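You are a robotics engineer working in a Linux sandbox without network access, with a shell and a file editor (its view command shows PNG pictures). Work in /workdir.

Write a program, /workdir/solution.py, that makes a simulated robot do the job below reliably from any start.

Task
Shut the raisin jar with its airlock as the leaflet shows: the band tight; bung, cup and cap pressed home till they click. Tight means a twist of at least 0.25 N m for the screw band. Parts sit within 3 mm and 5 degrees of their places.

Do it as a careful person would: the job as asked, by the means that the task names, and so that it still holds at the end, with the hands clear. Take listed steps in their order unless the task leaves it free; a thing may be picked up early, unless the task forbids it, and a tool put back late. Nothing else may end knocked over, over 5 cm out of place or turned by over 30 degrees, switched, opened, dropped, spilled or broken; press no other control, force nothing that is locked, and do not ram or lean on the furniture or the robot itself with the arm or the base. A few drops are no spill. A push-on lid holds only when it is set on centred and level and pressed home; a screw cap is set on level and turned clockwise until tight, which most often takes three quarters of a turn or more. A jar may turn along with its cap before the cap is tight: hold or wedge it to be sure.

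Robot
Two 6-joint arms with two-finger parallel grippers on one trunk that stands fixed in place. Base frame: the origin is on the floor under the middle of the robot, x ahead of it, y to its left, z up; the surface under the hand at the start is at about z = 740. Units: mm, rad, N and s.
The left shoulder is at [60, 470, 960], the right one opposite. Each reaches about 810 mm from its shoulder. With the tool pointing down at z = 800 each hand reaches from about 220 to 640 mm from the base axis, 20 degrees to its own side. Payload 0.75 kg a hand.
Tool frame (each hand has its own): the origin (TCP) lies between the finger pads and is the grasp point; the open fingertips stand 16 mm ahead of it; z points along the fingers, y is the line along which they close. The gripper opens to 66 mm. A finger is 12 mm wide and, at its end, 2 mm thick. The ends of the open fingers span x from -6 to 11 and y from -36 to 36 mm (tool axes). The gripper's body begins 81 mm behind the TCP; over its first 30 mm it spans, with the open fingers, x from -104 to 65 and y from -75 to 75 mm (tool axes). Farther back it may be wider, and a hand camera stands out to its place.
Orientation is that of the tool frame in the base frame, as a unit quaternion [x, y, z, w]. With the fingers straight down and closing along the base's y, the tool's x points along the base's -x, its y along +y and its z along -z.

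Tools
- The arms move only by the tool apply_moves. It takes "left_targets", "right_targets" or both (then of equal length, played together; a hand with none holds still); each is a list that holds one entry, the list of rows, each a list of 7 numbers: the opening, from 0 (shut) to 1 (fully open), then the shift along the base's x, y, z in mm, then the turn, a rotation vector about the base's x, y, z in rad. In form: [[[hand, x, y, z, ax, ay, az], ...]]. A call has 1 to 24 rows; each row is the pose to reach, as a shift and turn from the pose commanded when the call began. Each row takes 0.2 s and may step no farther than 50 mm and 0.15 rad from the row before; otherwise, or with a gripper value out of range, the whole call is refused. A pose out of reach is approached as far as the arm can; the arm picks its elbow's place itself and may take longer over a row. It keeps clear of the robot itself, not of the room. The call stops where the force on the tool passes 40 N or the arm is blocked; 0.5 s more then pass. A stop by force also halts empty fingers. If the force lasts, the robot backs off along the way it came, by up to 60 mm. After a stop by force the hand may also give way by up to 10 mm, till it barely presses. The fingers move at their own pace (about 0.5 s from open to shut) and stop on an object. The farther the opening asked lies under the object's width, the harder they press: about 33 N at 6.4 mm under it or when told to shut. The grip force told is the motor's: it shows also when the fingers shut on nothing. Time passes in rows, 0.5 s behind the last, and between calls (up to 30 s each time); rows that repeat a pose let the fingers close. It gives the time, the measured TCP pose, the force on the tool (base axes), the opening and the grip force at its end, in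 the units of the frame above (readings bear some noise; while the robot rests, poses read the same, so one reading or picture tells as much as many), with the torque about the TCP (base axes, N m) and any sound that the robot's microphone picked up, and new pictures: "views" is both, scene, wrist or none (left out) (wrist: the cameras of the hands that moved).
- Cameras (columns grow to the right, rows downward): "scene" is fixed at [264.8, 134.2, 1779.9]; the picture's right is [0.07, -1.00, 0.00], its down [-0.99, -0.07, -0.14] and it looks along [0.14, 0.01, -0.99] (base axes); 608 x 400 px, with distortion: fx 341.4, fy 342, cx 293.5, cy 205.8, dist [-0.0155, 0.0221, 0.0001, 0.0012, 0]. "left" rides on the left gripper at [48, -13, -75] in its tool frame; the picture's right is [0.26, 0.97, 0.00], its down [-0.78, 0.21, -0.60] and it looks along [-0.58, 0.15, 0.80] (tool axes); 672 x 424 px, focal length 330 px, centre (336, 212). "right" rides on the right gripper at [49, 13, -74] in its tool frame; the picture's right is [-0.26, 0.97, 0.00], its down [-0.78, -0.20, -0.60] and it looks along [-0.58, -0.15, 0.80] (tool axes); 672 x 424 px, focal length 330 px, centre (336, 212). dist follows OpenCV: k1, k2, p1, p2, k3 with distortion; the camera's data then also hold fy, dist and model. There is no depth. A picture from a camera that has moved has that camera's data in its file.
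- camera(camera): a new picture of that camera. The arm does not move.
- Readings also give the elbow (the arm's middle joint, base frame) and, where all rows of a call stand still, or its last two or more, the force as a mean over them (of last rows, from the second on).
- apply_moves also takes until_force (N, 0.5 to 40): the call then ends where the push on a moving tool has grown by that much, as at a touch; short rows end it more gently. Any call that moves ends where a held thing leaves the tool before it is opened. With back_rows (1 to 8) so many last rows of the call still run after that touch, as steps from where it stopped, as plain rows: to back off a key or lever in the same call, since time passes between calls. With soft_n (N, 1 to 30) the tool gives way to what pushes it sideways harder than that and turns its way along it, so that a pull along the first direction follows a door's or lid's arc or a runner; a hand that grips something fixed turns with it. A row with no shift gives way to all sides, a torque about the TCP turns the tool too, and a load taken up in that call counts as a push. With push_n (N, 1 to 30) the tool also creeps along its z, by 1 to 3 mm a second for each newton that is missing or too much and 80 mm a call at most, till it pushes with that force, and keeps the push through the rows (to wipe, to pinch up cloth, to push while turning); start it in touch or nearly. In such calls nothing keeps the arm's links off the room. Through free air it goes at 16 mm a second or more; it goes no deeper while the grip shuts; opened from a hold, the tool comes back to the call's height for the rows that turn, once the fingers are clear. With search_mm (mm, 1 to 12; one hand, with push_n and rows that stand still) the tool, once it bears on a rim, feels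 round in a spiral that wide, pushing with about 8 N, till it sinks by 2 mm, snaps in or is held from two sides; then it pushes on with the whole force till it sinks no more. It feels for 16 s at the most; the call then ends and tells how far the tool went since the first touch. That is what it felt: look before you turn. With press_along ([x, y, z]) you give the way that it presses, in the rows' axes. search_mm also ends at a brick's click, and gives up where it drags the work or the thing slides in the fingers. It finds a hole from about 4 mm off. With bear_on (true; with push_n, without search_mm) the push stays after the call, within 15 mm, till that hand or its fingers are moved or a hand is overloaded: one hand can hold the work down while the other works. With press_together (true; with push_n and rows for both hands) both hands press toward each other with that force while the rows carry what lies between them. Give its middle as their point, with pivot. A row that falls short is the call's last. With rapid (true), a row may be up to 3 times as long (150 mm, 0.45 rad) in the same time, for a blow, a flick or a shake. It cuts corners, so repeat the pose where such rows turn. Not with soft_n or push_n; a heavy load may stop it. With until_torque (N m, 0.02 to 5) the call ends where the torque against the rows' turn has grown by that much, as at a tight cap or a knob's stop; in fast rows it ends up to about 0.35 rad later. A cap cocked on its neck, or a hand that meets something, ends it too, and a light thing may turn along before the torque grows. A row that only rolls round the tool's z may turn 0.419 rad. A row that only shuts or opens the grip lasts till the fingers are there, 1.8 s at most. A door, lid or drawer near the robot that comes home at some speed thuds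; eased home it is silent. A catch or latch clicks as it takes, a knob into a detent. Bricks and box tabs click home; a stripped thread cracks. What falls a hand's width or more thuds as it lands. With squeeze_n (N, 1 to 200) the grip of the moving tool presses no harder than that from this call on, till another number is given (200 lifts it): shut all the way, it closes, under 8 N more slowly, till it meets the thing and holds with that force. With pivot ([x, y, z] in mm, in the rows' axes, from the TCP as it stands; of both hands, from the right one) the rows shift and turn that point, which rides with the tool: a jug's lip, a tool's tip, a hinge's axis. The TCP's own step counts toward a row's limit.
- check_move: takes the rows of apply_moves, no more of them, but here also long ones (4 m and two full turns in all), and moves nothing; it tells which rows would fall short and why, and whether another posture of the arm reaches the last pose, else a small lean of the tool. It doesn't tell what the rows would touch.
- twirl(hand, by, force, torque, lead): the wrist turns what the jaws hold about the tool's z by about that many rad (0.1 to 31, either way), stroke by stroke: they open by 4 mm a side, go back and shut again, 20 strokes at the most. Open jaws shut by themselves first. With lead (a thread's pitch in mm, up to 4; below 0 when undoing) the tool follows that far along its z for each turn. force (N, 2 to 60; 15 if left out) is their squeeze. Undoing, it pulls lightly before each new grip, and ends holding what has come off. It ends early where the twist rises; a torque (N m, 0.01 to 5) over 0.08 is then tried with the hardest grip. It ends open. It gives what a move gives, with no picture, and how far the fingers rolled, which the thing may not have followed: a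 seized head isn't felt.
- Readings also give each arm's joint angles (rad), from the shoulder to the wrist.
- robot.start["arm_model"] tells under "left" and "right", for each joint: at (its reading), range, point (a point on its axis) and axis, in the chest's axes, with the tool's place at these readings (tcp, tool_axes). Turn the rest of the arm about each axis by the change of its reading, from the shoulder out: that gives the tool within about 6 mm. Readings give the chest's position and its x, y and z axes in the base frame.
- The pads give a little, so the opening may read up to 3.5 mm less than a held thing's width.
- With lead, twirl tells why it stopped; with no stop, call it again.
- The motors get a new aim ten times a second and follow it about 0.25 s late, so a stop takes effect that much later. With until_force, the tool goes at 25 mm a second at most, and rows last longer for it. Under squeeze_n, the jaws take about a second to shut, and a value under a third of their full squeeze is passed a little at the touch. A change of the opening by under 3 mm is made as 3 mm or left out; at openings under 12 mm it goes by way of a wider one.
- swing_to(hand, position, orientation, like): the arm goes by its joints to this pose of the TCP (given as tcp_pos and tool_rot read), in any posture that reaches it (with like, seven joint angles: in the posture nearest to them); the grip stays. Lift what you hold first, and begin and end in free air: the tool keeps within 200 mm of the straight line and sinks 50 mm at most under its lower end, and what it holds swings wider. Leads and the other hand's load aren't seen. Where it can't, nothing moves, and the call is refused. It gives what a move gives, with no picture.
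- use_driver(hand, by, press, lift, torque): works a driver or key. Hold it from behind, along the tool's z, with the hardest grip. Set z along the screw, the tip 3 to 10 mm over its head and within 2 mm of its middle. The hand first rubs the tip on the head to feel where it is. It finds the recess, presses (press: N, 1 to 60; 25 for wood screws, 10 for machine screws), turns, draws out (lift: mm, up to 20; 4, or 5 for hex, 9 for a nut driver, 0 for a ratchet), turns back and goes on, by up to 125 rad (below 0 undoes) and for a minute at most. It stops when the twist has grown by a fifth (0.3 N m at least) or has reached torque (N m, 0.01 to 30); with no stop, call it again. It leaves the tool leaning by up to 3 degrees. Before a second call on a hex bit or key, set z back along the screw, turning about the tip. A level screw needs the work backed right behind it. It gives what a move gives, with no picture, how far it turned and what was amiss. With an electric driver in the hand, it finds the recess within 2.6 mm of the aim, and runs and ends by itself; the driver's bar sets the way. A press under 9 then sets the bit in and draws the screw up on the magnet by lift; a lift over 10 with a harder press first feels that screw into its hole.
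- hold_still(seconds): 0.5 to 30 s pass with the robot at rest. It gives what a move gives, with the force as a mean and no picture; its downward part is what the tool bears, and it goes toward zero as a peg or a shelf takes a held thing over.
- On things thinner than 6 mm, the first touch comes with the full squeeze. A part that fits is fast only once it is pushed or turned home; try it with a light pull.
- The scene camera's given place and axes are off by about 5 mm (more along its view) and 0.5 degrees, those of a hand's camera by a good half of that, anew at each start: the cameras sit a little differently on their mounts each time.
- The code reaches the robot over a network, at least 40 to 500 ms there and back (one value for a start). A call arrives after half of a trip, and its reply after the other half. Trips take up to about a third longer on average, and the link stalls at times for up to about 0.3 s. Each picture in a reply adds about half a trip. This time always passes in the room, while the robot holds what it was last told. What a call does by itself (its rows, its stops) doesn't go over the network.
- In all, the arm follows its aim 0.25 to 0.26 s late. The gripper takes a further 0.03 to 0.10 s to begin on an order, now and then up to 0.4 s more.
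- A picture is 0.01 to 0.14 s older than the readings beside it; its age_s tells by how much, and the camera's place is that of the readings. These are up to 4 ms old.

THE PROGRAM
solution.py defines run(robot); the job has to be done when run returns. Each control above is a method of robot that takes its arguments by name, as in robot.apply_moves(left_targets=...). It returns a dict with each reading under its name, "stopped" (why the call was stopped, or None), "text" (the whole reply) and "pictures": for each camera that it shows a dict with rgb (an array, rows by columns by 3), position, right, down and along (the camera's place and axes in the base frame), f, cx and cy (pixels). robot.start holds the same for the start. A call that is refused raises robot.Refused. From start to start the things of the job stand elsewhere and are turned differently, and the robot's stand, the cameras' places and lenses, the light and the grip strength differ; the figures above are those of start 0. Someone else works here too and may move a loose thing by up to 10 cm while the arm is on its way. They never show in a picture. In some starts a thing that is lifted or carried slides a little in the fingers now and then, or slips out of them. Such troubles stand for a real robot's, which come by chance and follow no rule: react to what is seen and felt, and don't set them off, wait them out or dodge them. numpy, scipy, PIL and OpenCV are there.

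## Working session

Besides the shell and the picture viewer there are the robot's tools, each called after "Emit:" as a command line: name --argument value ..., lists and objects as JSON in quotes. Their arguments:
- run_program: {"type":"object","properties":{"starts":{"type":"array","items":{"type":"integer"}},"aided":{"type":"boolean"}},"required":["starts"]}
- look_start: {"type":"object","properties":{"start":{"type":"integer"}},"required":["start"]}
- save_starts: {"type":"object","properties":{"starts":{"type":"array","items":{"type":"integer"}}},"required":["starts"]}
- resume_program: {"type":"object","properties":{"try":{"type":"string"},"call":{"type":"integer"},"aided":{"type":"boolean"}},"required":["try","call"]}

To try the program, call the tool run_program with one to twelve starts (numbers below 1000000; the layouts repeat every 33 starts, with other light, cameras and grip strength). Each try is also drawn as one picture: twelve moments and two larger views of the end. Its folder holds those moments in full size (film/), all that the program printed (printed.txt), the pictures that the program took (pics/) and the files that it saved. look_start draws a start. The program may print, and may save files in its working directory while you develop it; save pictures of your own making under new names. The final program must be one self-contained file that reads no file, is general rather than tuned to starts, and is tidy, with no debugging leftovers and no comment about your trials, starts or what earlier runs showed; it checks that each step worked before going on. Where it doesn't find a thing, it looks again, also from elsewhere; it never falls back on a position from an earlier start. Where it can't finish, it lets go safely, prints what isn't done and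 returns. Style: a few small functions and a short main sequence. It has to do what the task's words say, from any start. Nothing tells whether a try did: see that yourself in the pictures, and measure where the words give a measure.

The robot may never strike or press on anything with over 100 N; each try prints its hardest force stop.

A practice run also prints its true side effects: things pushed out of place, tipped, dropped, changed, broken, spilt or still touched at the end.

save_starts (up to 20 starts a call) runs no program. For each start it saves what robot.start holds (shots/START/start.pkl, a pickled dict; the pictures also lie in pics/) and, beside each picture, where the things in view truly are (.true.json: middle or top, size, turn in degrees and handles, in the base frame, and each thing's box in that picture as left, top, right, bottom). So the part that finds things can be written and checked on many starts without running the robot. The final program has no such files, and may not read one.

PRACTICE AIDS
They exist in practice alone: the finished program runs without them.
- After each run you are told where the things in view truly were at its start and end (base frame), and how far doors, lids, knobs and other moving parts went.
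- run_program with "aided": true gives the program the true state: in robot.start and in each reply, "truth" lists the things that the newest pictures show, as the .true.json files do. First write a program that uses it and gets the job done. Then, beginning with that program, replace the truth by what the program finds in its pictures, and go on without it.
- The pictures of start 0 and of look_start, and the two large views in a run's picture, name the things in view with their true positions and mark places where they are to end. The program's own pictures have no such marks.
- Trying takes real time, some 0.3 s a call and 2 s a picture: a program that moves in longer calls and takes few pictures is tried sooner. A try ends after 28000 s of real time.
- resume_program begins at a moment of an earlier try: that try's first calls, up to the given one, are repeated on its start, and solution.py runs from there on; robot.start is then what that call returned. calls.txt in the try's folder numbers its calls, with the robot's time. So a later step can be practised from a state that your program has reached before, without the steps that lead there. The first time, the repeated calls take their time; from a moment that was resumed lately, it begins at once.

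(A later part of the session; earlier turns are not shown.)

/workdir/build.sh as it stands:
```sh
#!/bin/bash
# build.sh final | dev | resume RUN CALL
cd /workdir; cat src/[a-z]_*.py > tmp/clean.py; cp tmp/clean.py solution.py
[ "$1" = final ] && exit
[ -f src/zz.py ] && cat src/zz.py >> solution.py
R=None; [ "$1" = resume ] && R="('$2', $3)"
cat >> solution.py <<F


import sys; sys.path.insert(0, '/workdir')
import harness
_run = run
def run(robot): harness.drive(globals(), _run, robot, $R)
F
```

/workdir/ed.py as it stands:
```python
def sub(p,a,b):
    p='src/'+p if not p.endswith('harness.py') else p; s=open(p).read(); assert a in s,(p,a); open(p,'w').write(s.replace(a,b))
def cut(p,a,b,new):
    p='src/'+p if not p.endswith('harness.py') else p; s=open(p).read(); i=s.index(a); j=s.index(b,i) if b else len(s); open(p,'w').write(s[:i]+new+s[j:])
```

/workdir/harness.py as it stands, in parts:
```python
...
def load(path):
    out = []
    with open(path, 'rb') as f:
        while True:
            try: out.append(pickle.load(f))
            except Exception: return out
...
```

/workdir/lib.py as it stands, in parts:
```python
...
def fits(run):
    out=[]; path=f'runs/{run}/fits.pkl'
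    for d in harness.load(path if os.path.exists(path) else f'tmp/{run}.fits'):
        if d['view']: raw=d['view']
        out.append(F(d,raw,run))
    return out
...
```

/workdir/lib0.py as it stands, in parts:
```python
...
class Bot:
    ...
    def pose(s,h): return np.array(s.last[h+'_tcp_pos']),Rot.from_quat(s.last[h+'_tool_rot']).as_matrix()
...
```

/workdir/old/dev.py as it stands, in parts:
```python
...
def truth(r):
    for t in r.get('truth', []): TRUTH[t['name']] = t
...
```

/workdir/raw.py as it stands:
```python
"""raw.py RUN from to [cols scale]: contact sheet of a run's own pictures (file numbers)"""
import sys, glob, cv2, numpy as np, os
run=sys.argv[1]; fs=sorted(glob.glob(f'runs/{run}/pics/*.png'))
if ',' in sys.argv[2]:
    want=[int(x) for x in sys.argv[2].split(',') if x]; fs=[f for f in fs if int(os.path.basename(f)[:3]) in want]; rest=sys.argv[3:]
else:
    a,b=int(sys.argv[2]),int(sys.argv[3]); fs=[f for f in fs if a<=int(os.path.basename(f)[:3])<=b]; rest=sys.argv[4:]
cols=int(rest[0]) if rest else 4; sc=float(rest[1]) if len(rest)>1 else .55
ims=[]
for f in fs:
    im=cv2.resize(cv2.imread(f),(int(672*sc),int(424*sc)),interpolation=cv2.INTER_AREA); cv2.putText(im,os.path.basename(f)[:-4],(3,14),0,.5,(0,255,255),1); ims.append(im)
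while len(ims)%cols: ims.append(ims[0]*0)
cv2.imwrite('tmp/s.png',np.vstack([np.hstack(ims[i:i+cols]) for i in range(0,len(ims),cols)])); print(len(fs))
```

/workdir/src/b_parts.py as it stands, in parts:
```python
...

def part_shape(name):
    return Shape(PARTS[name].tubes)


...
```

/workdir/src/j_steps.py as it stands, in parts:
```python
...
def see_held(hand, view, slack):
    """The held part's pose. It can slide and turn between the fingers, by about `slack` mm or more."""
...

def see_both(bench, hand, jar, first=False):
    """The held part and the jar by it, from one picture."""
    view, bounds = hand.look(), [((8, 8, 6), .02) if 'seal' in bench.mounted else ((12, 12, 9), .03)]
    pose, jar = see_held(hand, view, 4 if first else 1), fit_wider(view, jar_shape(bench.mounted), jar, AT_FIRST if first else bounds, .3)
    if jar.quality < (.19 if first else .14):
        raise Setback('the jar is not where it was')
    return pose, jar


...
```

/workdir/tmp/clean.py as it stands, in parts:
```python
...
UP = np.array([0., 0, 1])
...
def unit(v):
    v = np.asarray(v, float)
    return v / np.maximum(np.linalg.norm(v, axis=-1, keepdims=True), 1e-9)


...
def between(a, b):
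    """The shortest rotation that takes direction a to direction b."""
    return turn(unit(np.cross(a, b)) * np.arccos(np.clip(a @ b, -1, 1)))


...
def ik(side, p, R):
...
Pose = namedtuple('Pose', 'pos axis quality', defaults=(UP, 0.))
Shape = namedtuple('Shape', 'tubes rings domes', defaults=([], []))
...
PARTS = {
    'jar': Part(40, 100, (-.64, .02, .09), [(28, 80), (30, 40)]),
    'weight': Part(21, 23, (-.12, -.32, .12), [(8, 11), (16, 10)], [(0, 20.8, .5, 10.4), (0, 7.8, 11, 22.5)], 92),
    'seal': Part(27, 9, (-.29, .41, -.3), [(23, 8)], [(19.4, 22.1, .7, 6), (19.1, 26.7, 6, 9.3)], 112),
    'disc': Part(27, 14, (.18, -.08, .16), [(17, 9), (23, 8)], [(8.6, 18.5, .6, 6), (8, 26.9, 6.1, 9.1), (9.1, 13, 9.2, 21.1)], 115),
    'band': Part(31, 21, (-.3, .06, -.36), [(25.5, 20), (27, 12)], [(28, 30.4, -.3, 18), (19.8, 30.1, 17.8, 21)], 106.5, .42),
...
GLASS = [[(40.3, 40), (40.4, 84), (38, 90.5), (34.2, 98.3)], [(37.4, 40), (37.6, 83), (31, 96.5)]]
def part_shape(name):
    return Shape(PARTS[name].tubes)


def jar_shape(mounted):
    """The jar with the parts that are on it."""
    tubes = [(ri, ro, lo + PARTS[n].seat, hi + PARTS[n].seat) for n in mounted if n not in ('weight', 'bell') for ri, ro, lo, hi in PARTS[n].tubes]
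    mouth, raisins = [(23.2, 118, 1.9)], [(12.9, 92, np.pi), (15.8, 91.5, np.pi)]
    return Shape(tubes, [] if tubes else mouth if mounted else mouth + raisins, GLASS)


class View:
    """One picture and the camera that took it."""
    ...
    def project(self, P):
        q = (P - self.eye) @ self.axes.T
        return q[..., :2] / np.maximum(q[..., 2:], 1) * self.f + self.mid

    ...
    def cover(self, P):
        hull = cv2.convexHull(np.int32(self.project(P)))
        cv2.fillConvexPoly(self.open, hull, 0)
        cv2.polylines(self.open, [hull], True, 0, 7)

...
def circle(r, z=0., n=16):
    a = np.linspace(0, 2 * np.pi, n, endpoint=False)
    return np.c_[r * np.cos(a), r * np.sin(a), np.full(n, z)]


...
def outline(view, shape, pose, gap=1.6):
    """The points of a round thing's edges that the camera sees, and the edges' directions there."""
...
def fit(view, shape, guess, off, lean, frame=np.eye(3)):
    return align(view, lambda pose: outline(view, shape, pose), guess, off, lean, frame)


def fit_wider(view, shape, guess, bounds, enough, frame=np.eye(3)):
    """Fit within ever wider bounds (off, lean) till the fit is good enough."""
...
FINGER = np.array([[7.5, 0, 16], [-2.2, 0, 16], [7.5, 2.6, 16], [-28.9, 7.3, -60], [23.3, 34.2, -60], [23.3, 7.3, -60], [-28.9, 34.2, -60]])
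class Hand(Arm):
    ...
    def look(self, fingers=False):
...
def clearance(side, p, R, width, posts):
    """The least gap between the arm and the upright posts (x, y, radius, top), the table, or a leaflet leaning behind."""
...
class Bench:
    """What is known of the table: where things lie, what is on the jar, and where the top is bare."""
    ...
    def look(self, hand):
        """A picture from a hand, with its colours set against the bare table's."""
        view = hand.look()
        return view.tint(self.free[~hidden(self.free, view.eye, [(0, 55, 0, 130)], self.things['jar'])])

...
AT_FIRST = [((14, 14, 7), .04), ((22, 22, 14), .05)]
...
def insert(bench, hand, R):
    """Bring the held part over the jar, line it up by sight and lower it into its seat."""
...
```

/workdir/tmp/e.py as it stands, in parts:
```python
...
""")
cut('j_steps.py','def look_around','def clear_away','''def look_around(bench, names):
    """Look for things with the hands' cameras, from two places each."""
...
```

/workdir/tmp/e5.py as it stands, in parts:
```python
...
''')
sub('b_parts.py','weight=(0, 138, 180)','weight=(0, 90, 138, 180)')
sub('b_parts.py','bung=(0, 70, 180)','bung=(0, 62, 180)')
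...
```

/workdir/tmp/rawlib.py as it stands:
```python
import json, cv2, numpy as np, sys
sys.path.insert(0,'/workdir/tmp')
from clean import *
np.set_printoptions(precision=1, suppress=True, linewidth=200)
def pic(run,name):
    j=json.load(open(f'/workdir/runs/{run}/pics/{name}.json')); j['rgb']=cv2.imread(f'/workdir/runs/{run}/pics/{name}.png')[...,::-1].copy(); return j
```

```bash
cd /workdir; cat >> tmp/rawlib.py <<'E'
def tcp(run,name):
    """the tool's pose for a hand picture, by the nominal mount"""
    side=name.split('_')[1]; v=View(pic(run,name))
    e,ax={'left':([48,-13,-75],[[.26,.97,0],[-.78,.21,-.6],[-.58,.15,.8]]),'right':([49,13,-74],[[-.26,.97,0],[-.78,-.2,-.6],[-.58,-.15,.8]])}[side]
    R=v.axes.T@Rot.from_matrix(ax).as_matrix(); return v.eye-R@e,R,v
E
cat > tmp/a.py <<'E'
from rawlib import *
run='043_start1006'
posts=np.array([[307,-72,41,838],[307,-72,31,873],[307,-72,20,943],Bench.TRUNK])
for n in (657,660,663,666,680,683,686,689,703,706,709,712,799,802,805,808,822,825,828,831):
    p,R,v=tcp(run,f'{n}_left'); 
    seen=fit(v,part_shape('cap'),Pose(np.array([254,-7,740.])),20,.06)
    print(n,p,'z',R[:,2].round(2).tolist(),'x',R[:,0].round(2).tolist(),'cap',seen.pos,round(seen.quality,2),'gap',[round(clearance('left',p,R,60,posts[[i]]+[*(seen.pos[:2]-[254,-7]),0,seen.pos[2]-740]),1) for i in range(4)],ik('left',p,R).round(2).tolist())
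E
cd tmp; python3 a.py
```

```text
657 [250.5   7.3 801.4] z [0.04, -0.41, -0.91] x [-0.07, -0.91, 0.41] cap [252.4 -13.  740.7] 0.59 gap [np.float64(27.3), np.float64(23.7), np.float64(34.7), np.float64(15.8)] [-1.12, 0.73, 1.6, -0.34, 0.44, -2.35]
660 [246.4 -12.5 778.6] z [0.05, -0.42, -0.9] x [-0.03, -0.91, 0.42] cap [251.6 -13.6 740.3] 0.69 gap [np.float64(11.6), np.float64(10.8), np.float64(21.8), np.float64(7.2)] [-1.15, 0.81, 1.54, -0.34, 0.39, -2.42]
663 [245.6 -14.3 778. ] z [0.05, -0.43, -0.9] x [-0.02, -0.9, 0.43] cap [251.5 -13.6 740.6] 0.69 gap [np.float64(10.4), np.float64(10.3), np.float64(21.3), np.float64(6.3)] [-1.16, 0.81, 1.54, -0.34, 0.38, -2.43]
666 [247.  -12.7 776.8] z [0.05, -0.42, -0.91] x [-0.02, -0.91, 0.42] cap [251.6 -13.7 740.1] 0.69 gap [np.float64(11.3), np.float64(9.8), np.float64(20.8), np.float64(7.7)] [-1.15, 0.82, 1.53, -0.32, 0.39, -2.44]
680 [251.7  21.2 782.3] z [0.04, -0.37, -0.93] x [-0.08, -0.93, 0.37] cap [250.1 -11.8 740.3] 0.56 gap [np.float64(30.9), np.float64(30.2), np.float64(41.2), np.float64(15.2)] [-1.11, 0.75, 1.62, -0.33, 0.42, -2.34]
683 [246.1 -10.2 777.4] z [0.05, -0.42, -0.91] x [-0.02, -0.91, 0.42] cap [251.6 -13.6 740.5] 0.7 gap [np.float64(14.2), np.float64(12.2), np.float64(23.2), np.float64(6.8)] [-1.15, 0.81, 1.55, -0.34, 0.39, -2.43]
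686 [244.7 -14.5 778.3] z [0.05, -0.42, -0.9] x [-0.02, -0.91, 0.42] cap [251.7 -13.8 740.5] 0.71 gap [np.float64(10.0), np.float64(10.6), np.float64(21.6), np.float64(5.5)] [-1.16, 0.81, 1.53, -0.34, 0.39, -2.43]
689 [246.7 -14.  778.7] z [0.06, -0.42, -0.91] x [-0.03, -0.91, 0.42] cap [251.5 -14.  740.5] 0.67 gap [np.float64(10.1), np.float64(10.0), np.float64(21.0), np.float64(7.1)] [-1.16, 0.81, 1.53, -0.3, 0.39, -2.45]
703 [254.8  22.  782.9] z [0.04, -0.38, -0.92] x [-0.09, -0.92, 0.37] cap [250.4 -12.8 739.6] 0.6 gap [np.float64(32.5), np.float64(31.4), np.float64(42.4), np.float64(17.0)] [-1.11, 0.75, 1.63, -0.33, 0.42, -2.32]
706 [246.3 -10.8 777.4] z [0.06, -0.41, -0.91] x [-0.03, -0.91, 0.41] cap [251.3 -13.9 740.6] 0.71 gap [np.float64(13.0), np.float64(11.9), np.float64(22.9), np.float64(6.8)] [-1.16, 0.81, 1.54, -0.3, 0.39, -2.46]
709 [247.  -13.7 778.8] z [0.06, -0.43, -0.9] x [-0.03, -0.91, 0.42] cap [251.5 -13.8 740.3] 0.64 gap [np.float64(10.9), np.float64(10.3), np.float64(21.3), np.float64(7.2)] [-1.16, 0.81, 1.54, -0.32, 0.38, -2.44]
712 [246.2 -12.9 778.3] z [0.06, -0.42, -0.91] x [-0.03, -0.91, 0.42] cap [251.2 -14.  740.6] 0.68 gap [np.float64(11.4), np.float64(11.2), np.float64(22.2), np.float64(6.5)] [-1.16, 0.81, 1.54, -0.3, 0.38, -2.46]
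799 [254.9  21.6 783.2] z [0.05, -0.38, -0.93] x [-0.11, -0.92, 0.37] cap [250.4 -12.9 739.9] 0.56 gap [np.float64(33.0), np.float64(31.4), np.float64(42.4), np.float64(16.3)] [-1.11, 0.75, 1.63, -0.3, 0.41, -2.32]
802 [245.8 -13.7 779.8] z [0.07, -0.42, -0.9] x [-0.02, -0.91, 0.42] cap [251.2 -14.  740.9] 0.7 gap [np.float64(11.4), np.float64(11.5), np.float64(22.5), np.float64(5.4)] [-1.16, 0.81, 1.54, -0.29, 0.37, -2.48]
805 [246.1 -14.3 778.8] z [0.07, -0.42, -0.91] x [-0.03, -0.91, 0.42] cap [251.4 -14.2 740.8] 0.7 gap [np.float64(10.0), np.float64(10.6), np.float64(21.6), np.float64(5.9)] [-1.16, 0.81, 1.53, -0.27, 0.38, -2.48]
808 [246.6 -13.3 779.8] z [0.07, -0.42, -0.9] x [-0.03, -0.91, 0.42] cap [251.3 -14.  740.8] 0.67 gap [np.float64(11.1), np.float64(11.1), np.float64(22.1), np.float64(6.4)] [-1.16, 0.81, 1.54, -0.28, 0.38, -2.48]
822 [254.3  22.2 783.9] z [0.05, -0.37, -0.93] x [-0.12, -0.92, 0.36] cap [250.3 -13.2 739.9] 0.55 gap [np.float64(33.6), np.float64(31.9), np.float64(42.9), np.float64(16.0)] [-1.11, 0.75, 1.63, -0.29, 0.42, -2.32]
825 [245.1 -13.9 779.8] z [0.07, -0.42, -0.9] x [-0.03, -0.91, 0.42] cap [251.2 -14.4 740.9] 0.7 gap [np.float64(11.1), np.float64(12.2), np.float64(23.2), np.float64(4.7)] [-1.17, 0.81, 1.54, -0.26, 0.37, -2.5]
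828 [245.2 -14.5 779.2] z [0.07, -0.42, -0.9] x [-0.03, -0.91, 0.42] cap [251.2 -14.2 740.9] 0.73 gap [np.float64(10.4), np.float64(11.5), np.float64(22.5), np.float64(4.8)] [-1.17, 0.81, 1.54, -0.27, 0.37, -2.5]
831 [246.3 -13.6 780. ] z [0.07, -0.42, -0.9] x [-0.04, -0.91, 0.42] cap [251.4 -14.  740.8] 0.7 gap [np.float64(10.8), np.float64(11.7), np.float64(22.7), np.float64(5.9)] [-1.16, 0.81, 1.54, -0.28, 0.37, -2.47]
```

```bash
cd /workdir; ls runs/043_start1005/pics/*.png | xargs -n1 basename | sed 's/.png//' | tail -75 | tr '\n' ' '; python3 raw.py 043_start1005 700 880 6 .42
```

```text
630_right 635_scene 640_right 643_right 646_right 648_right 659_scene 664_right 667_right 669_right 674_right 680_right 682_right 685_right 689_right 691_right 696_right 700_right 704_right 712_right 718_scene 723_right 726_scene 731_right 734_right 736_right 738_right 751_scene 756_right 759_scene 765_right 767_right 769_right 773_right 780_right 782_right 784_right 788_right 793_right 796_right 801_right 804_right 811_right 819_scene 824_right 827_right 829_right 840_scene 845_right 847_right 849_right 852_right 857_right 859_right 861_right 867_right 872_scene 877_right 880_scene 885_right 888_right 890_right 892_right 895_right 901_right 903_right 905_right 910_right 915_right 917_right 924_right 930_scene 935_right 938_right 940_right 42
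```

View /workdir/tmp/s.png

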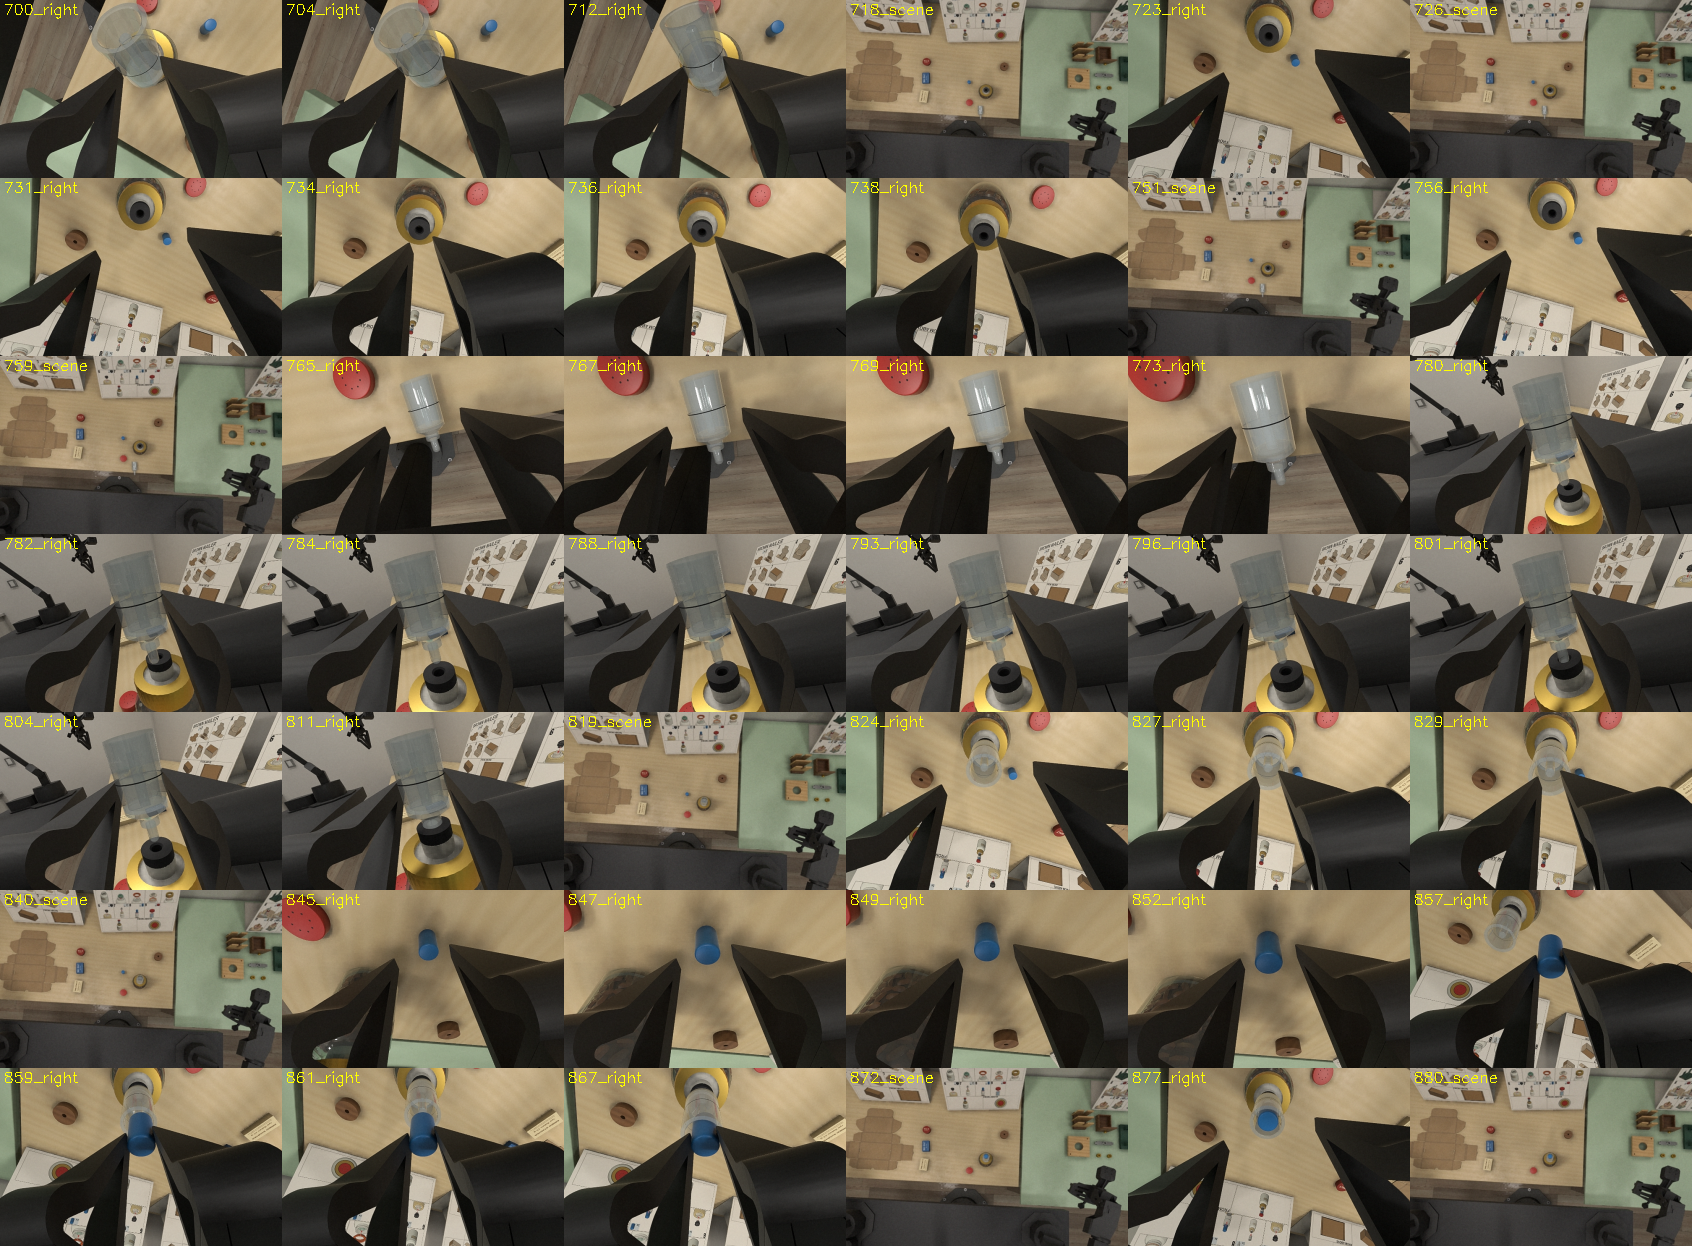

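```bash
cd /workdir; cat >> tmp/rawlib.py <<'E'
FINGER_=FINGER
def hview(run,name,width):
    p,R,v=tcp(run,name)
    for s in (1,-1): v.cover(((FINGER+[0,width/2,0])*[1,s,1])@R.T+p)
    return p,R,v
def draw(v,Ps,sc=2):
    im=cv2.resize(v.rgb,None,fx=sc,fy=sc,interpolation=cv2.INTER_CUBIC)
    for k,Pt in enumerate(Ps):
        for q in (v.project(Pt)+.5)*sc-.5: cv2.circle(im,tuple(np.int32(q*16)),16,[(255,0,255),(0,255,255),(0,255,0),(255,255,0)][k%4],-1,cv2.LINE_AA,4)
    return im[...,::-1]
E
cat > tmp/a.py <<'E'
from rawlib import *
run='043_start1007'; ims=[]
for n in (146,151,153,158,162,165):
    p,R,v=hview(run,f'{n}_left',7)
    seal=fit(v,part_shape('seal'),Pose(p+R@[2,22.5,14]-4.5*UP),10,.1)
    v.solids=[(PARTS['seal'].tubes,seal)]
    g=Pose(np.array([490,160,740.]))
    w=fit(v,part_shape('weight'),Pose(g.pos+92*UP),(30,30,10),.04)
    jar=fit_wider(v,jar_shape(['weight']),Pose(w.pos-92*w.axis+[8,8,0]),AT_FIRST,.3)
    j2=fit(v,jar_shape(['weight']),Pose(w.pos-92*w.axis,w.axis),3,.02)
    print(n,p,'seal',seal.pos,round(seal.quality,2),'weight',w.pos,round(w.quality,2),'jar',jar.pos+112*jar.axis,round(jar.quality,2),'j2',j2.pos+112*j2.axis,round(j2.quality,2))
    ims.append(draw(v,[outline(v,jar_shape(['weight']),jar)[0],outline(v,part_shape('weight'),w)[0],outline(v,jar_shape(['weight']),j2)[0]])[:450,300:1150])
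cv2.imwrite('s.png',np.vstack([np.hstack(ims[i:i+2]) for i in (0,2,4)]))
E
cd tmp; python3 a.py
```

```text
146 [438.6 103.1 907.5] seal [455.8 119.2 891.9] 0.15 weight [467.9 145.9 837.5] 0.26 jar [466.4 144.5 856.9] 0.37 j2 [467.2 145.7 856.5] 0.35
151 [472.  163.3 889.4] seal [493.3 176.2 869.1] 0.14 weight [490.4 118.8 840. ] 0.19 jar [497.9 120.2 859.1] 0.26 j2 [492.6 122.  859.9] 0.18
153 [476.9 160.5 876.9] seal [494.1 176.5 861. ] 0.13 weight [476.4 131.1 847.5] 0.25 jar [499.3 119.  848.5] 0.26 j2 [474.2 128.4 866.9] 0.14
158 [482.2 161.4 876.4] seal [497.9 177.6 860.9] 0.13 weight [491.3 125.5 834.1] 0.22 jar [512.6 114.9 840.6] 0.27 j2 [491.  125.5 854.3] 0.16
162 [483.7 165.5 876.4] seal [500.2 181.2 860.2] 0.12 weight [481.2 137.7 837.6] 0.19 jar [486.2 134.6 852. ] 0.22 j2 [481.6 138.  857.6] 0.18
165 [486.  166.5 876.6] seal [504.4 196.6 863.3] 0.11 weight [478.1 144.8 844.9] 0.17 jar [491.6 132.2 848.5] 0.23 j2 [475.8 143.4 863. ] 0.16
```

View /workdir/tmp/s.png

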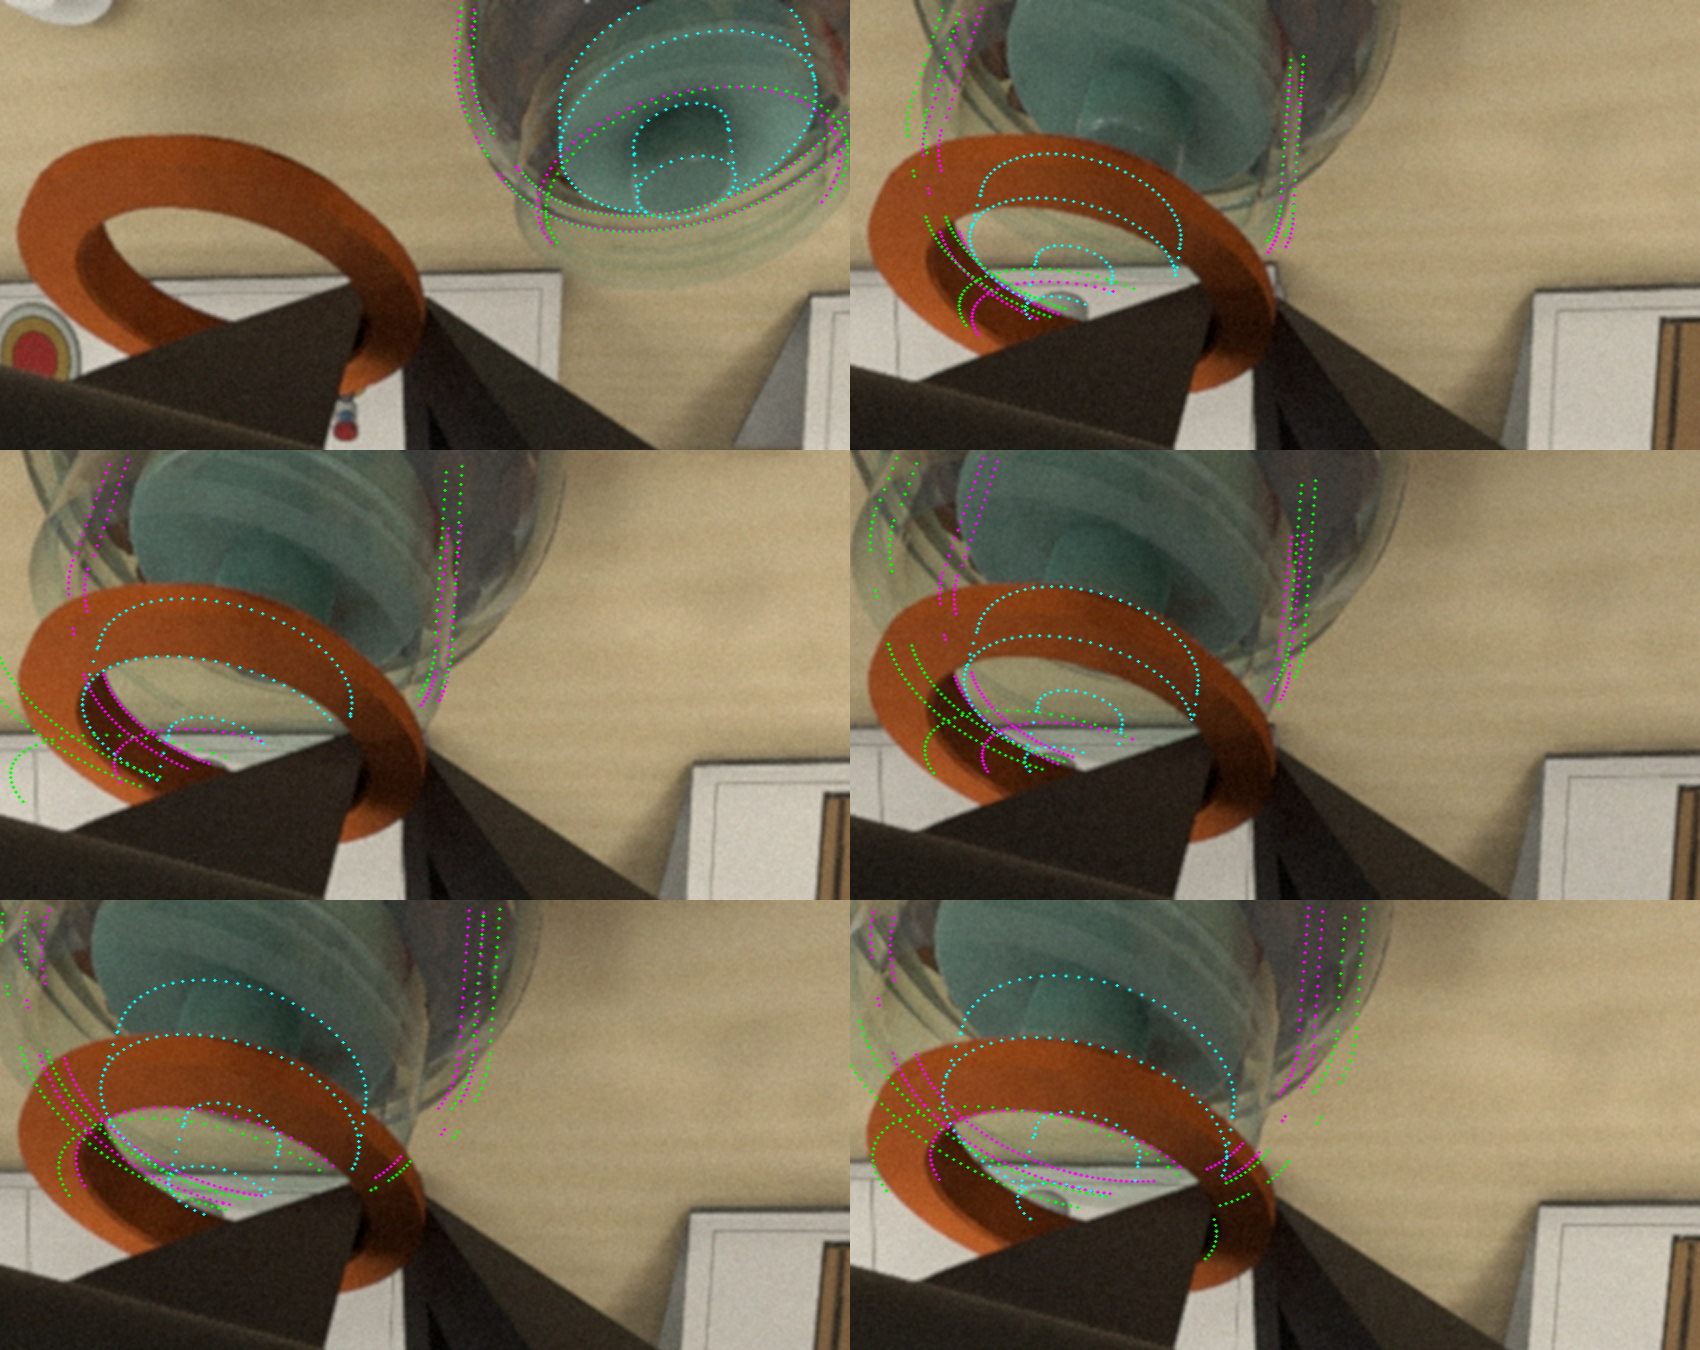

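```bash
cd /workdir; cat > tmp/sealjar.py <<'E'
import sys,glob; sys.path.insert(0,'/workdir')
from lib import *
from multiprocessing import Pool
def one(run):
    try: fs=fits(run)
    except Exception as e: return []
    out=[]; seal=None; prev={}
    calls={}
    for f in fs:
        if f.who=='see_held' and f.name=='seal': 
            c=calls.setdefault(f.call,{}); 
            if 'seal' not in c or f.pose.quality>c['seal'].pose.quality+.03: c['seal']=f
        elif f.call in calls and f.name=='jar':
            c=calls[f.call]; c.setdefault('first',f)
            if 'jar' not in c or f.pose.quality>c['jar'].pose.quality+.03: c['jar']=f
    for call,c in calls.items():
        if 'jar' not in c or not c['jar'].truth or not c['seal'].truth: continue
        s,j,j0=c['seal'],c['jar'],c['first']; v=j.v()
        true=np.array(s.truth['centre'])-j.truth['centre']+[0,0,59]
        if true[2]<122: continue
        def err(jar): return (between(jar.axis,UP)@(s.pose.pos+4.65*s.pose.axis-jar.pos)-true)
        g=j0.guess; b=AT_FIRST if j0.first else [((12,12,9),.03)]
        w=fit_wider(v,part_shape('weight'),Pose(g.pos+92*g.axis,g.axis),b,.3); wj=Pose(w.pos-92*w.axis,w.axis)
        both=Shape([(ri,ro,lo+92,hi+92) for ri,ro,lo,hi in PARTS['weight'].tubes],[(23.2,118,1.9)],GLASS)
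        jb=fit_wider(v,both,g,b,.3)
        j2=fit(v,jar_shape(['weight']),Pose(jb.pos,jb.axis),2.5,.015)
        lean=np.degrees(np.arccos(unit(v.eye-j.pose.pos-118*UP)[2]))
        out.append((run,call,bool(j0.first),lean,[(*err(p),p.quality) for p in (j.pose,wj,jb,j2)]))
    return out
runs=[r[5:-9] for r in sorted(glob.glob('runs/0[2-4]*/fits.pkl')) if r[5:8]>='025']
with Pool(2) as p: res=sum(p.map(one,runs,1),[])
pickle.dump(res,open('tmp/sealjar.pkl','wb'))
for first in (True,False):
    E=np.array([r[4] for r in res if r[2]==first]); h=np.hypot(E[...,0],E[...,1])
    print(first,len(E),'med',np.median(h,0),'p90',np.percentile(h,90,0),'max',h.max(0),'>4',(h>4).sum(0),'q',np.median(E[...,3],0).round(2).tolist())
E
time python3 tmp/sealjar.py
```

```text
multiprocessing.pool.RemoteTraceback: 
"""
Traceback (most recent call last):
  File "/workdir/tmp/sealjar.py", line 22, in one
    g=j0.guess; b=AT_FIRST if j0.first else [((12,12,9),.03)]
                              ^^^^^^^^
AttributeError: 'F' object has no attribute 'first'
"""

The above exception was the direct cause of the following exception:

Traceback (most recent call last):
  File "/workdir/tmp/sealjar.py", line 31, in <module>
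    with Pool(2) as p: res=sum(p.map(one,runs,1),[])
                               ~~~~~^^^^^^^^^^^^
AttributeError: 'F' object has no attribute 'first'

real	2m3.968s
user	3m49.752s
sys	0m9.648s
```

```bash
cd /workdir; sed -i "s/g=j0.guess; b=/j0.first=np.max(j0.args[0])==14; g=j0.guess; b=/" tmp/sealjar.py; time python3 tmp/sealjar.py
```

```text
True 30 med [3.9 4.1 4.  3.3] p90 [6.1 6.3 6.1 6.8] max [7.1 9.3 9.  8.4] >4 [14 16 16 12] q [0.42, 0.0, 0.32, 0.37]
False 385 med [2.8 2.1 2.4 2.2] p90 [5.1 4.9 4.9 4.7] max [ 8.9 15.5 13.5 14.8] >4 [72 61 65 60] q [0.39, 0.0, 0.31, 0.39]
real	3m58.393s
user	7m33.348s
sys	0m14.253s
```

```bash
cd /workdir; cat > tmp/a.py <<'E'
import pickle,numpy as np
np.set_printoptions(precision=1,suppress=True,linewidth=200)
res=pickle.load(open('/workdir/tmp/sealjar.pkl','rb'))
last={}
for r in res: last[r[0]]=r
for name,rs in (('all',res),('last',list(last.values()))):
  for lo,hi in ((0,25),(25,35),(35,45),(45,55),(55,90)):
    E=np.array([r[4] for r in rs if lo<=r[3]<hi])
    if len(E):
        h=np.hypot(E[...,0],E[...,1]); print(name,lo,len(E),'med',np.median(h,0),'p90',np.percentile(h,90,0),'max',h.max(0),'>4',(h>4).sum(0))
for r in last.values():
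    h=np.hypot(*np.array(r[4])[:,:2].T)
    if h.max()>3.5: print(r[0],r[1],round(r[3]),h,np.array(r[4])[:,3].round(2).tolist())
E
python3 tmp/a.py
```

```text
all 0 110 med [3.  1.6 2.4 2.3] p90 [3.7 3.2 3.7 3.7] max [6.6 7.  5.4 5.1] >4 [6 7 6 7]
all 25 169 med [2.6 2.3 2.5 2.1] p90 [4.5 5.5 4.6 4.6] max [ 8.4 15.5  9.3  8.5] >4 [31 29 30 24]
all 35 67 med [2.3 2.2 2.2 2. ] p90 [6.4 6.3 6.4 6.6] max [ 8.9  8.1 13.5 14.8] >4 [23 18 20 17]
all 45 64 med [3.2 2.4 2.7 2.7] p90 [5.7 5.6 5.5 5.6] max [7.2 7.9 8.5 8.2] >4 [23 19 21 20]
all 55 5 med [4.6 5.6 5.8 5.3] p90 [6.2 7.  9.3 9.3] max [ 6.8  7.7 10.5 10.5] >4 [3 4 4 4]
last 0 10 med [1.1 2.2 1.9 1.9] p90 [1.9 3.2 3.2 2.4] max [2.1 3.6 3.3 2.5] >4 [0 0 0 0]
last 25 29 med [1.2 2.2 1.9 1.7] p90 [3.  2.9 3.5 3.3] max [4.3 4.7 7.  6.7] >4 [1 1 2 2]
last 35 12 med [1.3 1.6 1.2 1.1] p90 [5.9 2.6 2.  1.9] max [6.7 3.4 4.1 3.5] >4 [3 0 1 0]
last 45 12 med [3.7 2.1 1.7 1.7] p90 [5.6 2.9 4.  3.2] max [6.2 3.6 4.3 4.3] >4 [6 0 2 1]
025_start37 95 43 [6.7 0.7 4.1 3.5] [0.17, 0.0, 0.22, 0.25]
025_start64 101 48 [3.2 3.6 2.2 2.4] [0.25, 0.0, 0.21, 0.36]
026_start50 142 52 [4.3 1.  0.6 1.6] [0.29, 0.0, 0.3, 0.29]
026_start52 81 39 [5.4 1.2 1.4 1. ] [0.37, 0.0, 0.31, 0.44]
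026_start53 75 33 [3.7 1.5 3.4 3.4] [0.37, 0.0, 0.31, 0.38]
026_start64 146 50 [4.6 1.2 1.6 1.4] [0.3, 0.0, 0.32, 0.34]
030_start43 89 32 [0.7 2.4 7.  6.7] [0.38, 0.0, 0.26, 0.35]
030_start60 107 27 [1.2 0.8 3.7 3.1] [0.45, 0.0, 0.3, 0.34]
030_start62 181 32 [1.2 2.5 6.  5.8] [0.37, 0.0, 0.3, 0.41]
030_start63 187 29 [3.5 4.7 3.3 3.2] [0.45, 0.0, 0.36, 0.45]
032_start64 118 54 [5.2 2.5 4.3 4.3] [0.35, 0.0, 0.27, 0.34]
035_start61 154 41 [5.9 1.  1.  0.9] [0.46, 0.0, 0.32, 0.42]
035_start67 214 25 [0.9 3.6 2.3 2.2] [0.44, 0.0, 0.35, 0.4]
035_start84 108 26 [4.3 0.8 1.  1.1] [0.44, 0.0, 0.36, 0.42]
041_start202 123 48 [5.6 0.3 2.2 2.3] [0.51, 0.0, 0.33, 0.46]
041_start221 108 46 [6.2 2.4 4.1 3.3] [0.35, 0.0, 0.26, 0.35]
041_start31 201 52 [4.9 3.  1.3 1.3] [0.34, 0.0, 0.28, 0.37]
```

```bash
cd /workdir; python3 - <<'E'
s=open('tmp/sealjar.py').read()
s=s.replace("    for call,c in calls.items():","    ok=[k for k,c in calls.items() if 'jar' in c and c['jar'].truth and c['seal'].truth and c['seal'].truth['centre'][2]-c['jar'].truth['centre'][2]+59>=122]\n    for call,c in calls.items():\n        if call not in ok[:1]+ok[-2:]: continue")
a=s.index("        both=Shape"); b=s.index("        lean=")
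s=s[:a]+"        jb=fit(v,jar_shape(['weight']),wj,1.5,.015); j2=fit(v,jar_shape(['weight']),wj,.8,.01); wj=wj._replace(quality=w.quality)\n"+s[b:]
open('tmp/sealjar.py','w').write(s)
E
time python3 tmp/sealjar.py; python3 tmp/a.py
```

```text
True 29 med [4.  4.  3.3 3.9] p90 [6.1 6.3 6.6 6.4] max [7.1 9.3 8.9 9. ] >4 [14 15 13 14] q [0.42, 0.43, 0.31, 0.23]
False 158 med [1.6 2.1 1.4 1.9] p90 [5.4 4.5 3.9 4.6] max [8.4 9.  9.  9. ] >4 [28 19 16 17] q [0.4, 0.39, 0.31, 0.23]
all 0 21 med [1.2 2.  1.7 1.9] p90 [1.9 3.4 3.1 3.1] max [5.6 7.  6.7 6.8] >4 [1 1 1 1]
all 25 86 med [1.6 2.2 1.4 2.1] p90 [4.9 5.2 5.  5. ] max [8.4 9.3 9.  9. ] >4 [14 14 13 12]
all 35 46 med [2.  2.  2.1 1.9] p90 [5.8 5.4 5.5 5.5] max [7.5 7.6 8.2 8.1] >4 [13 12  8 11]
all 45 33 med [3.1 2.1 1.3 2.1] p90 [5.8 5.3 4.6 5.2] max [6.4 5.7 6.2 6.3] >4 [13  6  6  6]
all 55 1 med [6.8 6.  7.1 6. ] p90 [6.8 6.  7.1 6. ] max [6.8 6.  7.1 6. ] >4 [1 1 1 1]
last 0 10 med [1.1 2.2 1.8 2.3] p90 [1.9 3.2 2.6 3. ] max [2.1 3.6 3.1 3.9] >4 [0 0 0 0]
last 25 29 med [1.2 2.2 1.2 2. ] p90 [3.  2.9 2.6 2.6] max [4.3 4.7 5.  4.5] >4 [1 1 1 1]
last 35 12 med [1.3 1.6 1.5 1.4] p90 [5.9 2.6 2.3 2.2] max [6.7 3.4 3.4 3.1] >4 [3 0 0 0]
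last 45 12 med [3.7 2.1 1.1 2.1] p90 [5.6 2.9 2.8 2.8] max [6.2 3.6 2.8 3.6] >4 [6 0 0 0]
025_start37 95 43 [6.7 0.7 0.1 0.2] [0.17, 0.25, 0.17, 0.13]
025_start64 101 48 [3.2 3.6 2.8 3.6] [0.25, 0.19, 0.22, 0.14]
026_start50 142 52 [4.3 1.  0.5 0.5] [0.29, 0.36, 0.3, 0.28]
026_start52 81 39 [5.4 1.2 0.6 0.9] [0.37, 0.36, 0.39, 0.34]
026_start53 75 33 [3.7 1.5 0.8 1.5] [0.37, 0.35, 0.27, 0.18]
026_start64 146 50 [4.6 1.2 0.3 0.6] [0.3, 0.28, 0.29, 0.28]
030_start63 187 29 [3.5 4.7 5.  4.5] [0.45, 0.31, 0.18, 0.17]
032_start64 118 54 [5.2 2.5 2.8 2.7] [0.35, 0.36, 0.21, 0.19]
035_start61 154 41 [5.9 1.  0.5 0.9] [0.46, 0.36, 0.3, 0.23]
035_start67 214 25 [0.9 3.6 1.6 3.9] [0.44, 0.45, 0.33, 0.2]
035_start84 108 26 [4.3 0.8 1.4 1.4] [0.44, 0.39, 0.41, 0.39]
041_start202 123 48 [5.6 0.3 1.3 0.4] [0.51, 0.35, 0.38, 0.24]
041_start221 108 46 [6.2 2.4 2.8 2.6] [0.35, 0.33, 0.27, 0.16]
041_start31 201 52 [4.9 3.  2.4 2.8] [0.34, 0.36, 0.28, 0.25]
real	0m42.942s
user	1m18.824s
sys	0m4.010s
```

```bash
cd /workdir; python3 - <<'E'
from ed import *
sub('j_steps.py','''def see_both(bench, hand, jar, first=False):
    """The held part and the jar by it, from one picture."""
    view, bounds = hand.look(), [((8, 8, 6), .02) if 'seal' in bench.mounted else ((12, 12, 9), .03)]
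    pose, jar = see_held(hand, view, 4 if first else 1), fit_wider(view, jar_shape(bench.mounted), jar, AT_FIRST if first else bounds, .3)
''','''def see_jar(view, mounted, guess, bounds=AT_FIRST):
    """The jar's pose. Its glass shows so faintly that the weight is the better guide, as long as that is all there is on it."""
    if mounted != ['weight']:
        return fit_wider(view, jar_shape(mounted), guess, bounds, .3)
    weight = fit_wider(view, part_shape('weight'), along(guess, PARTS['weight'].seat), bounds, .3)
    return fit(view, jar_shape(mounted), along(weight, -PARTS['weight'].seat), 1.5, .015)._replace(quality=weight.quality)


def see_both(bench, hand, jar, first=False):
    """The held part and the jar by it, from one picture."""
    view, bounds = hand.look(), [((8, 8, 6), .02) if 'seal' in bench.mounted else ((12, 12, 9), .03)]
    pose, jar = see_held(hand, view, 4 if first else 1), see_jar(view, bench.mounted, jar, AT_FIRST if first else bounds)
''')
sub('b_parts.py','''def part_shape(name):''','''def along(pose, by):
    return Pose(pose.pos + by * pose.axis, pose.axis)


def part_shape(name):''')
E
grep -n "along" src/*.py | cut -c1-170; ./build.sh dev
cat > tmp/a.py <<'E'
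from rawlib import *
run='043_start1007'; ims=[]; jar=Pose(np.array([465,140,742.]))
for n in (146,151,153,158,162,165):
    p,R,v=hview(run,f'{n}_left',7)
    seal=fit(v,part_shape('seal'),Pose(p+R@[2,-22.5,14]-4.5*UP),10,.1)
    v.solids=[(PARTS['seal'].tubes,seal)]
    old=fit_wider(v,jar_shape(['weight']),jar,AT_FIRST,.3)
    jar=see_jar(v,['weight'],jar,AT_FIRST if n==146 else [((12,12,9),.03)])
    print(n,p,'seal',seal.pos,round(seal.quality,2),'jar',jar.pos+112*jar.axis,np.degrees(jar.axis),round(jar.quality,2),'old',old.pos+112*old.axis,round(old.quality,2))
    ims.append(draw(v,[outline(v,jar_shape(['weight']),old)[0],outline(v,part_shape('weight'),along(jar,92))[0],outline(v,jar_shape(['weight']),jar)[0]])[:450,300:1150])
cv2.imwrite('s.png',cv2.resize(np.vstack([np.hstack(ims[i:i+2]) for i in (0,2,4)]),None,fx=.7,fy=.7,interpolation=cv2.INTER_AREA))
for n in (176,):
    p,R,v=hview(run,f'{n}_left',66)
    seal=fit_wider(v,part_shape('seal'),Pose(np.array([480,150,855.])),[((22,22,10),.1)],.44); v.solids=[(PARTS['seal'].tubes,seal)]
    jar=see_jar(v,['weight'],Pose(seal.pos*[1,1,0]+740*UP)); print(p,seal,jar.pos+112*jar.axis,jar.quality)
E
cd tmp; python3 a.py
```

```text
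src/a_motion.py:52:    """Fingers down, leaning out along the heading by tilt, with the camera behind them."""
src/b_parts.py:22:def along(pose, by):
src/c_view.py:11:        self.axes = Rot.from_matrix([picture['right'], picture['down'], picture['along']]).as_matrix()
src/e_fit.py:79:    """How far along each normal the nearest clear edge lies, and how clear it is."""
src/e_fit.py:80:    along = np.arange(-2 * reach - 1, 2 * reach + 1.1, .5)
src/e_fit.py:81:    at = np.float32(u[:, None] + n[:, None] * along[:, None])
src/e_fit.py:83:    e, along = np.linalg.norm(colours[:, 2:] - colours[:, :-2], axis=2), along[2:-2]
src/e_fit.py:85:    i = (((b >= a) & (b >= c)) * b / (b + .05) * np.exp(-.5 * (along / reach) ** 2)).argmax(1)
src/e_fit.py:87:    return along[i] + .25 * np.clip((a - c) / (a - 2 * b + c - 1e-9), -1, 1), b * b / (b * b + .03 ** 2)
src/e_fit.py:110:    """Fit a thing's edges(pose) to the picture. The guess is good to `off` mm along and `lean` rad about the frame's axes."""
src/f_hand.py:41:    def learn(self, seen, known, along, off, lean):
src/f_hand.py:42:        """Correct the bias from how a thing shows, as a Kalman filter. Its point so far along its axis is known to `off`, the axis to `lean`."""
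src/f_hand.py:43:        point = known.pos + along * known.axis
src/f_hand.py:45:        error = np.r_[seen.pos + along * seen.axis - point, np.cross(known.axis, seen.axis)[:2]] - J @ self.bias
src/h_bench.py:4:    """How far along its axis a thing's middle lies."""
src/j_steps.py:64:    weight = fit_wider(view, part_shape('weight'), along(guess, PARTS['weight'].seat), bounds, .3)
src/j_steps.py:65:    return fit(view, jar_shape(mounted), along(weight, -PARTS['weight'].seat), 1.5, .015)._replace(quality=weight.quality)
146 [438.6 103.1 907.5] seal [428.5  85.  889.5] 0.37 jar [467.  145.7 856.8] [-0.3  0.  57.3] 0.27 old [466.7 144.1 856.7] 0.39
151 [472.  163.3 889.4] seal [462.1 144.9 871.5] 0.4 jar [461.1 152.5 861.6] [-0.4 -0.1 57.3] 0.2 old [470.2 146.7 845.6] 0.22
153 [476.9 160.5 876.9] seal [466.8 142.1 859.2] 0.39 jar [460.8 152.5 862. ] [-0.4  0.  57.3] 0.21 old [462.8 148.6 851.2] 0.26
158 [482.2 161.4 876.4] seal [472.  143.2 858.7] 0.39 jar [461.8 150.4 855.6] [-0.5  0.2 57.3] 0.25 old [465.7 148.  850.6] 0.24
162 [483.7 165.5 876.4] seal [473.4 146.8 859.1] 0.39 jar [463.6 150.6 854.6] [-0.6  0.1 57.3] 0.24 old [464.7 147.2 850.8] 0.32
165 [486.  166.5 876.6] seal [475.7 147.8 859.6] 0.37 jar [464.4 151.9 855.5] [-0.5  0.  57.3] 0.29 old [466.5 148.2 851.1] 0.31
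[465.2 149.3 895. ] Pose(pos=array([477.6, 155.4, 858.9]), axis=array([-0., -0.,  1.]), quality=np.float64(0.49892387600203403)) [478.  154.8 850.8] 0.20961334635666798
```

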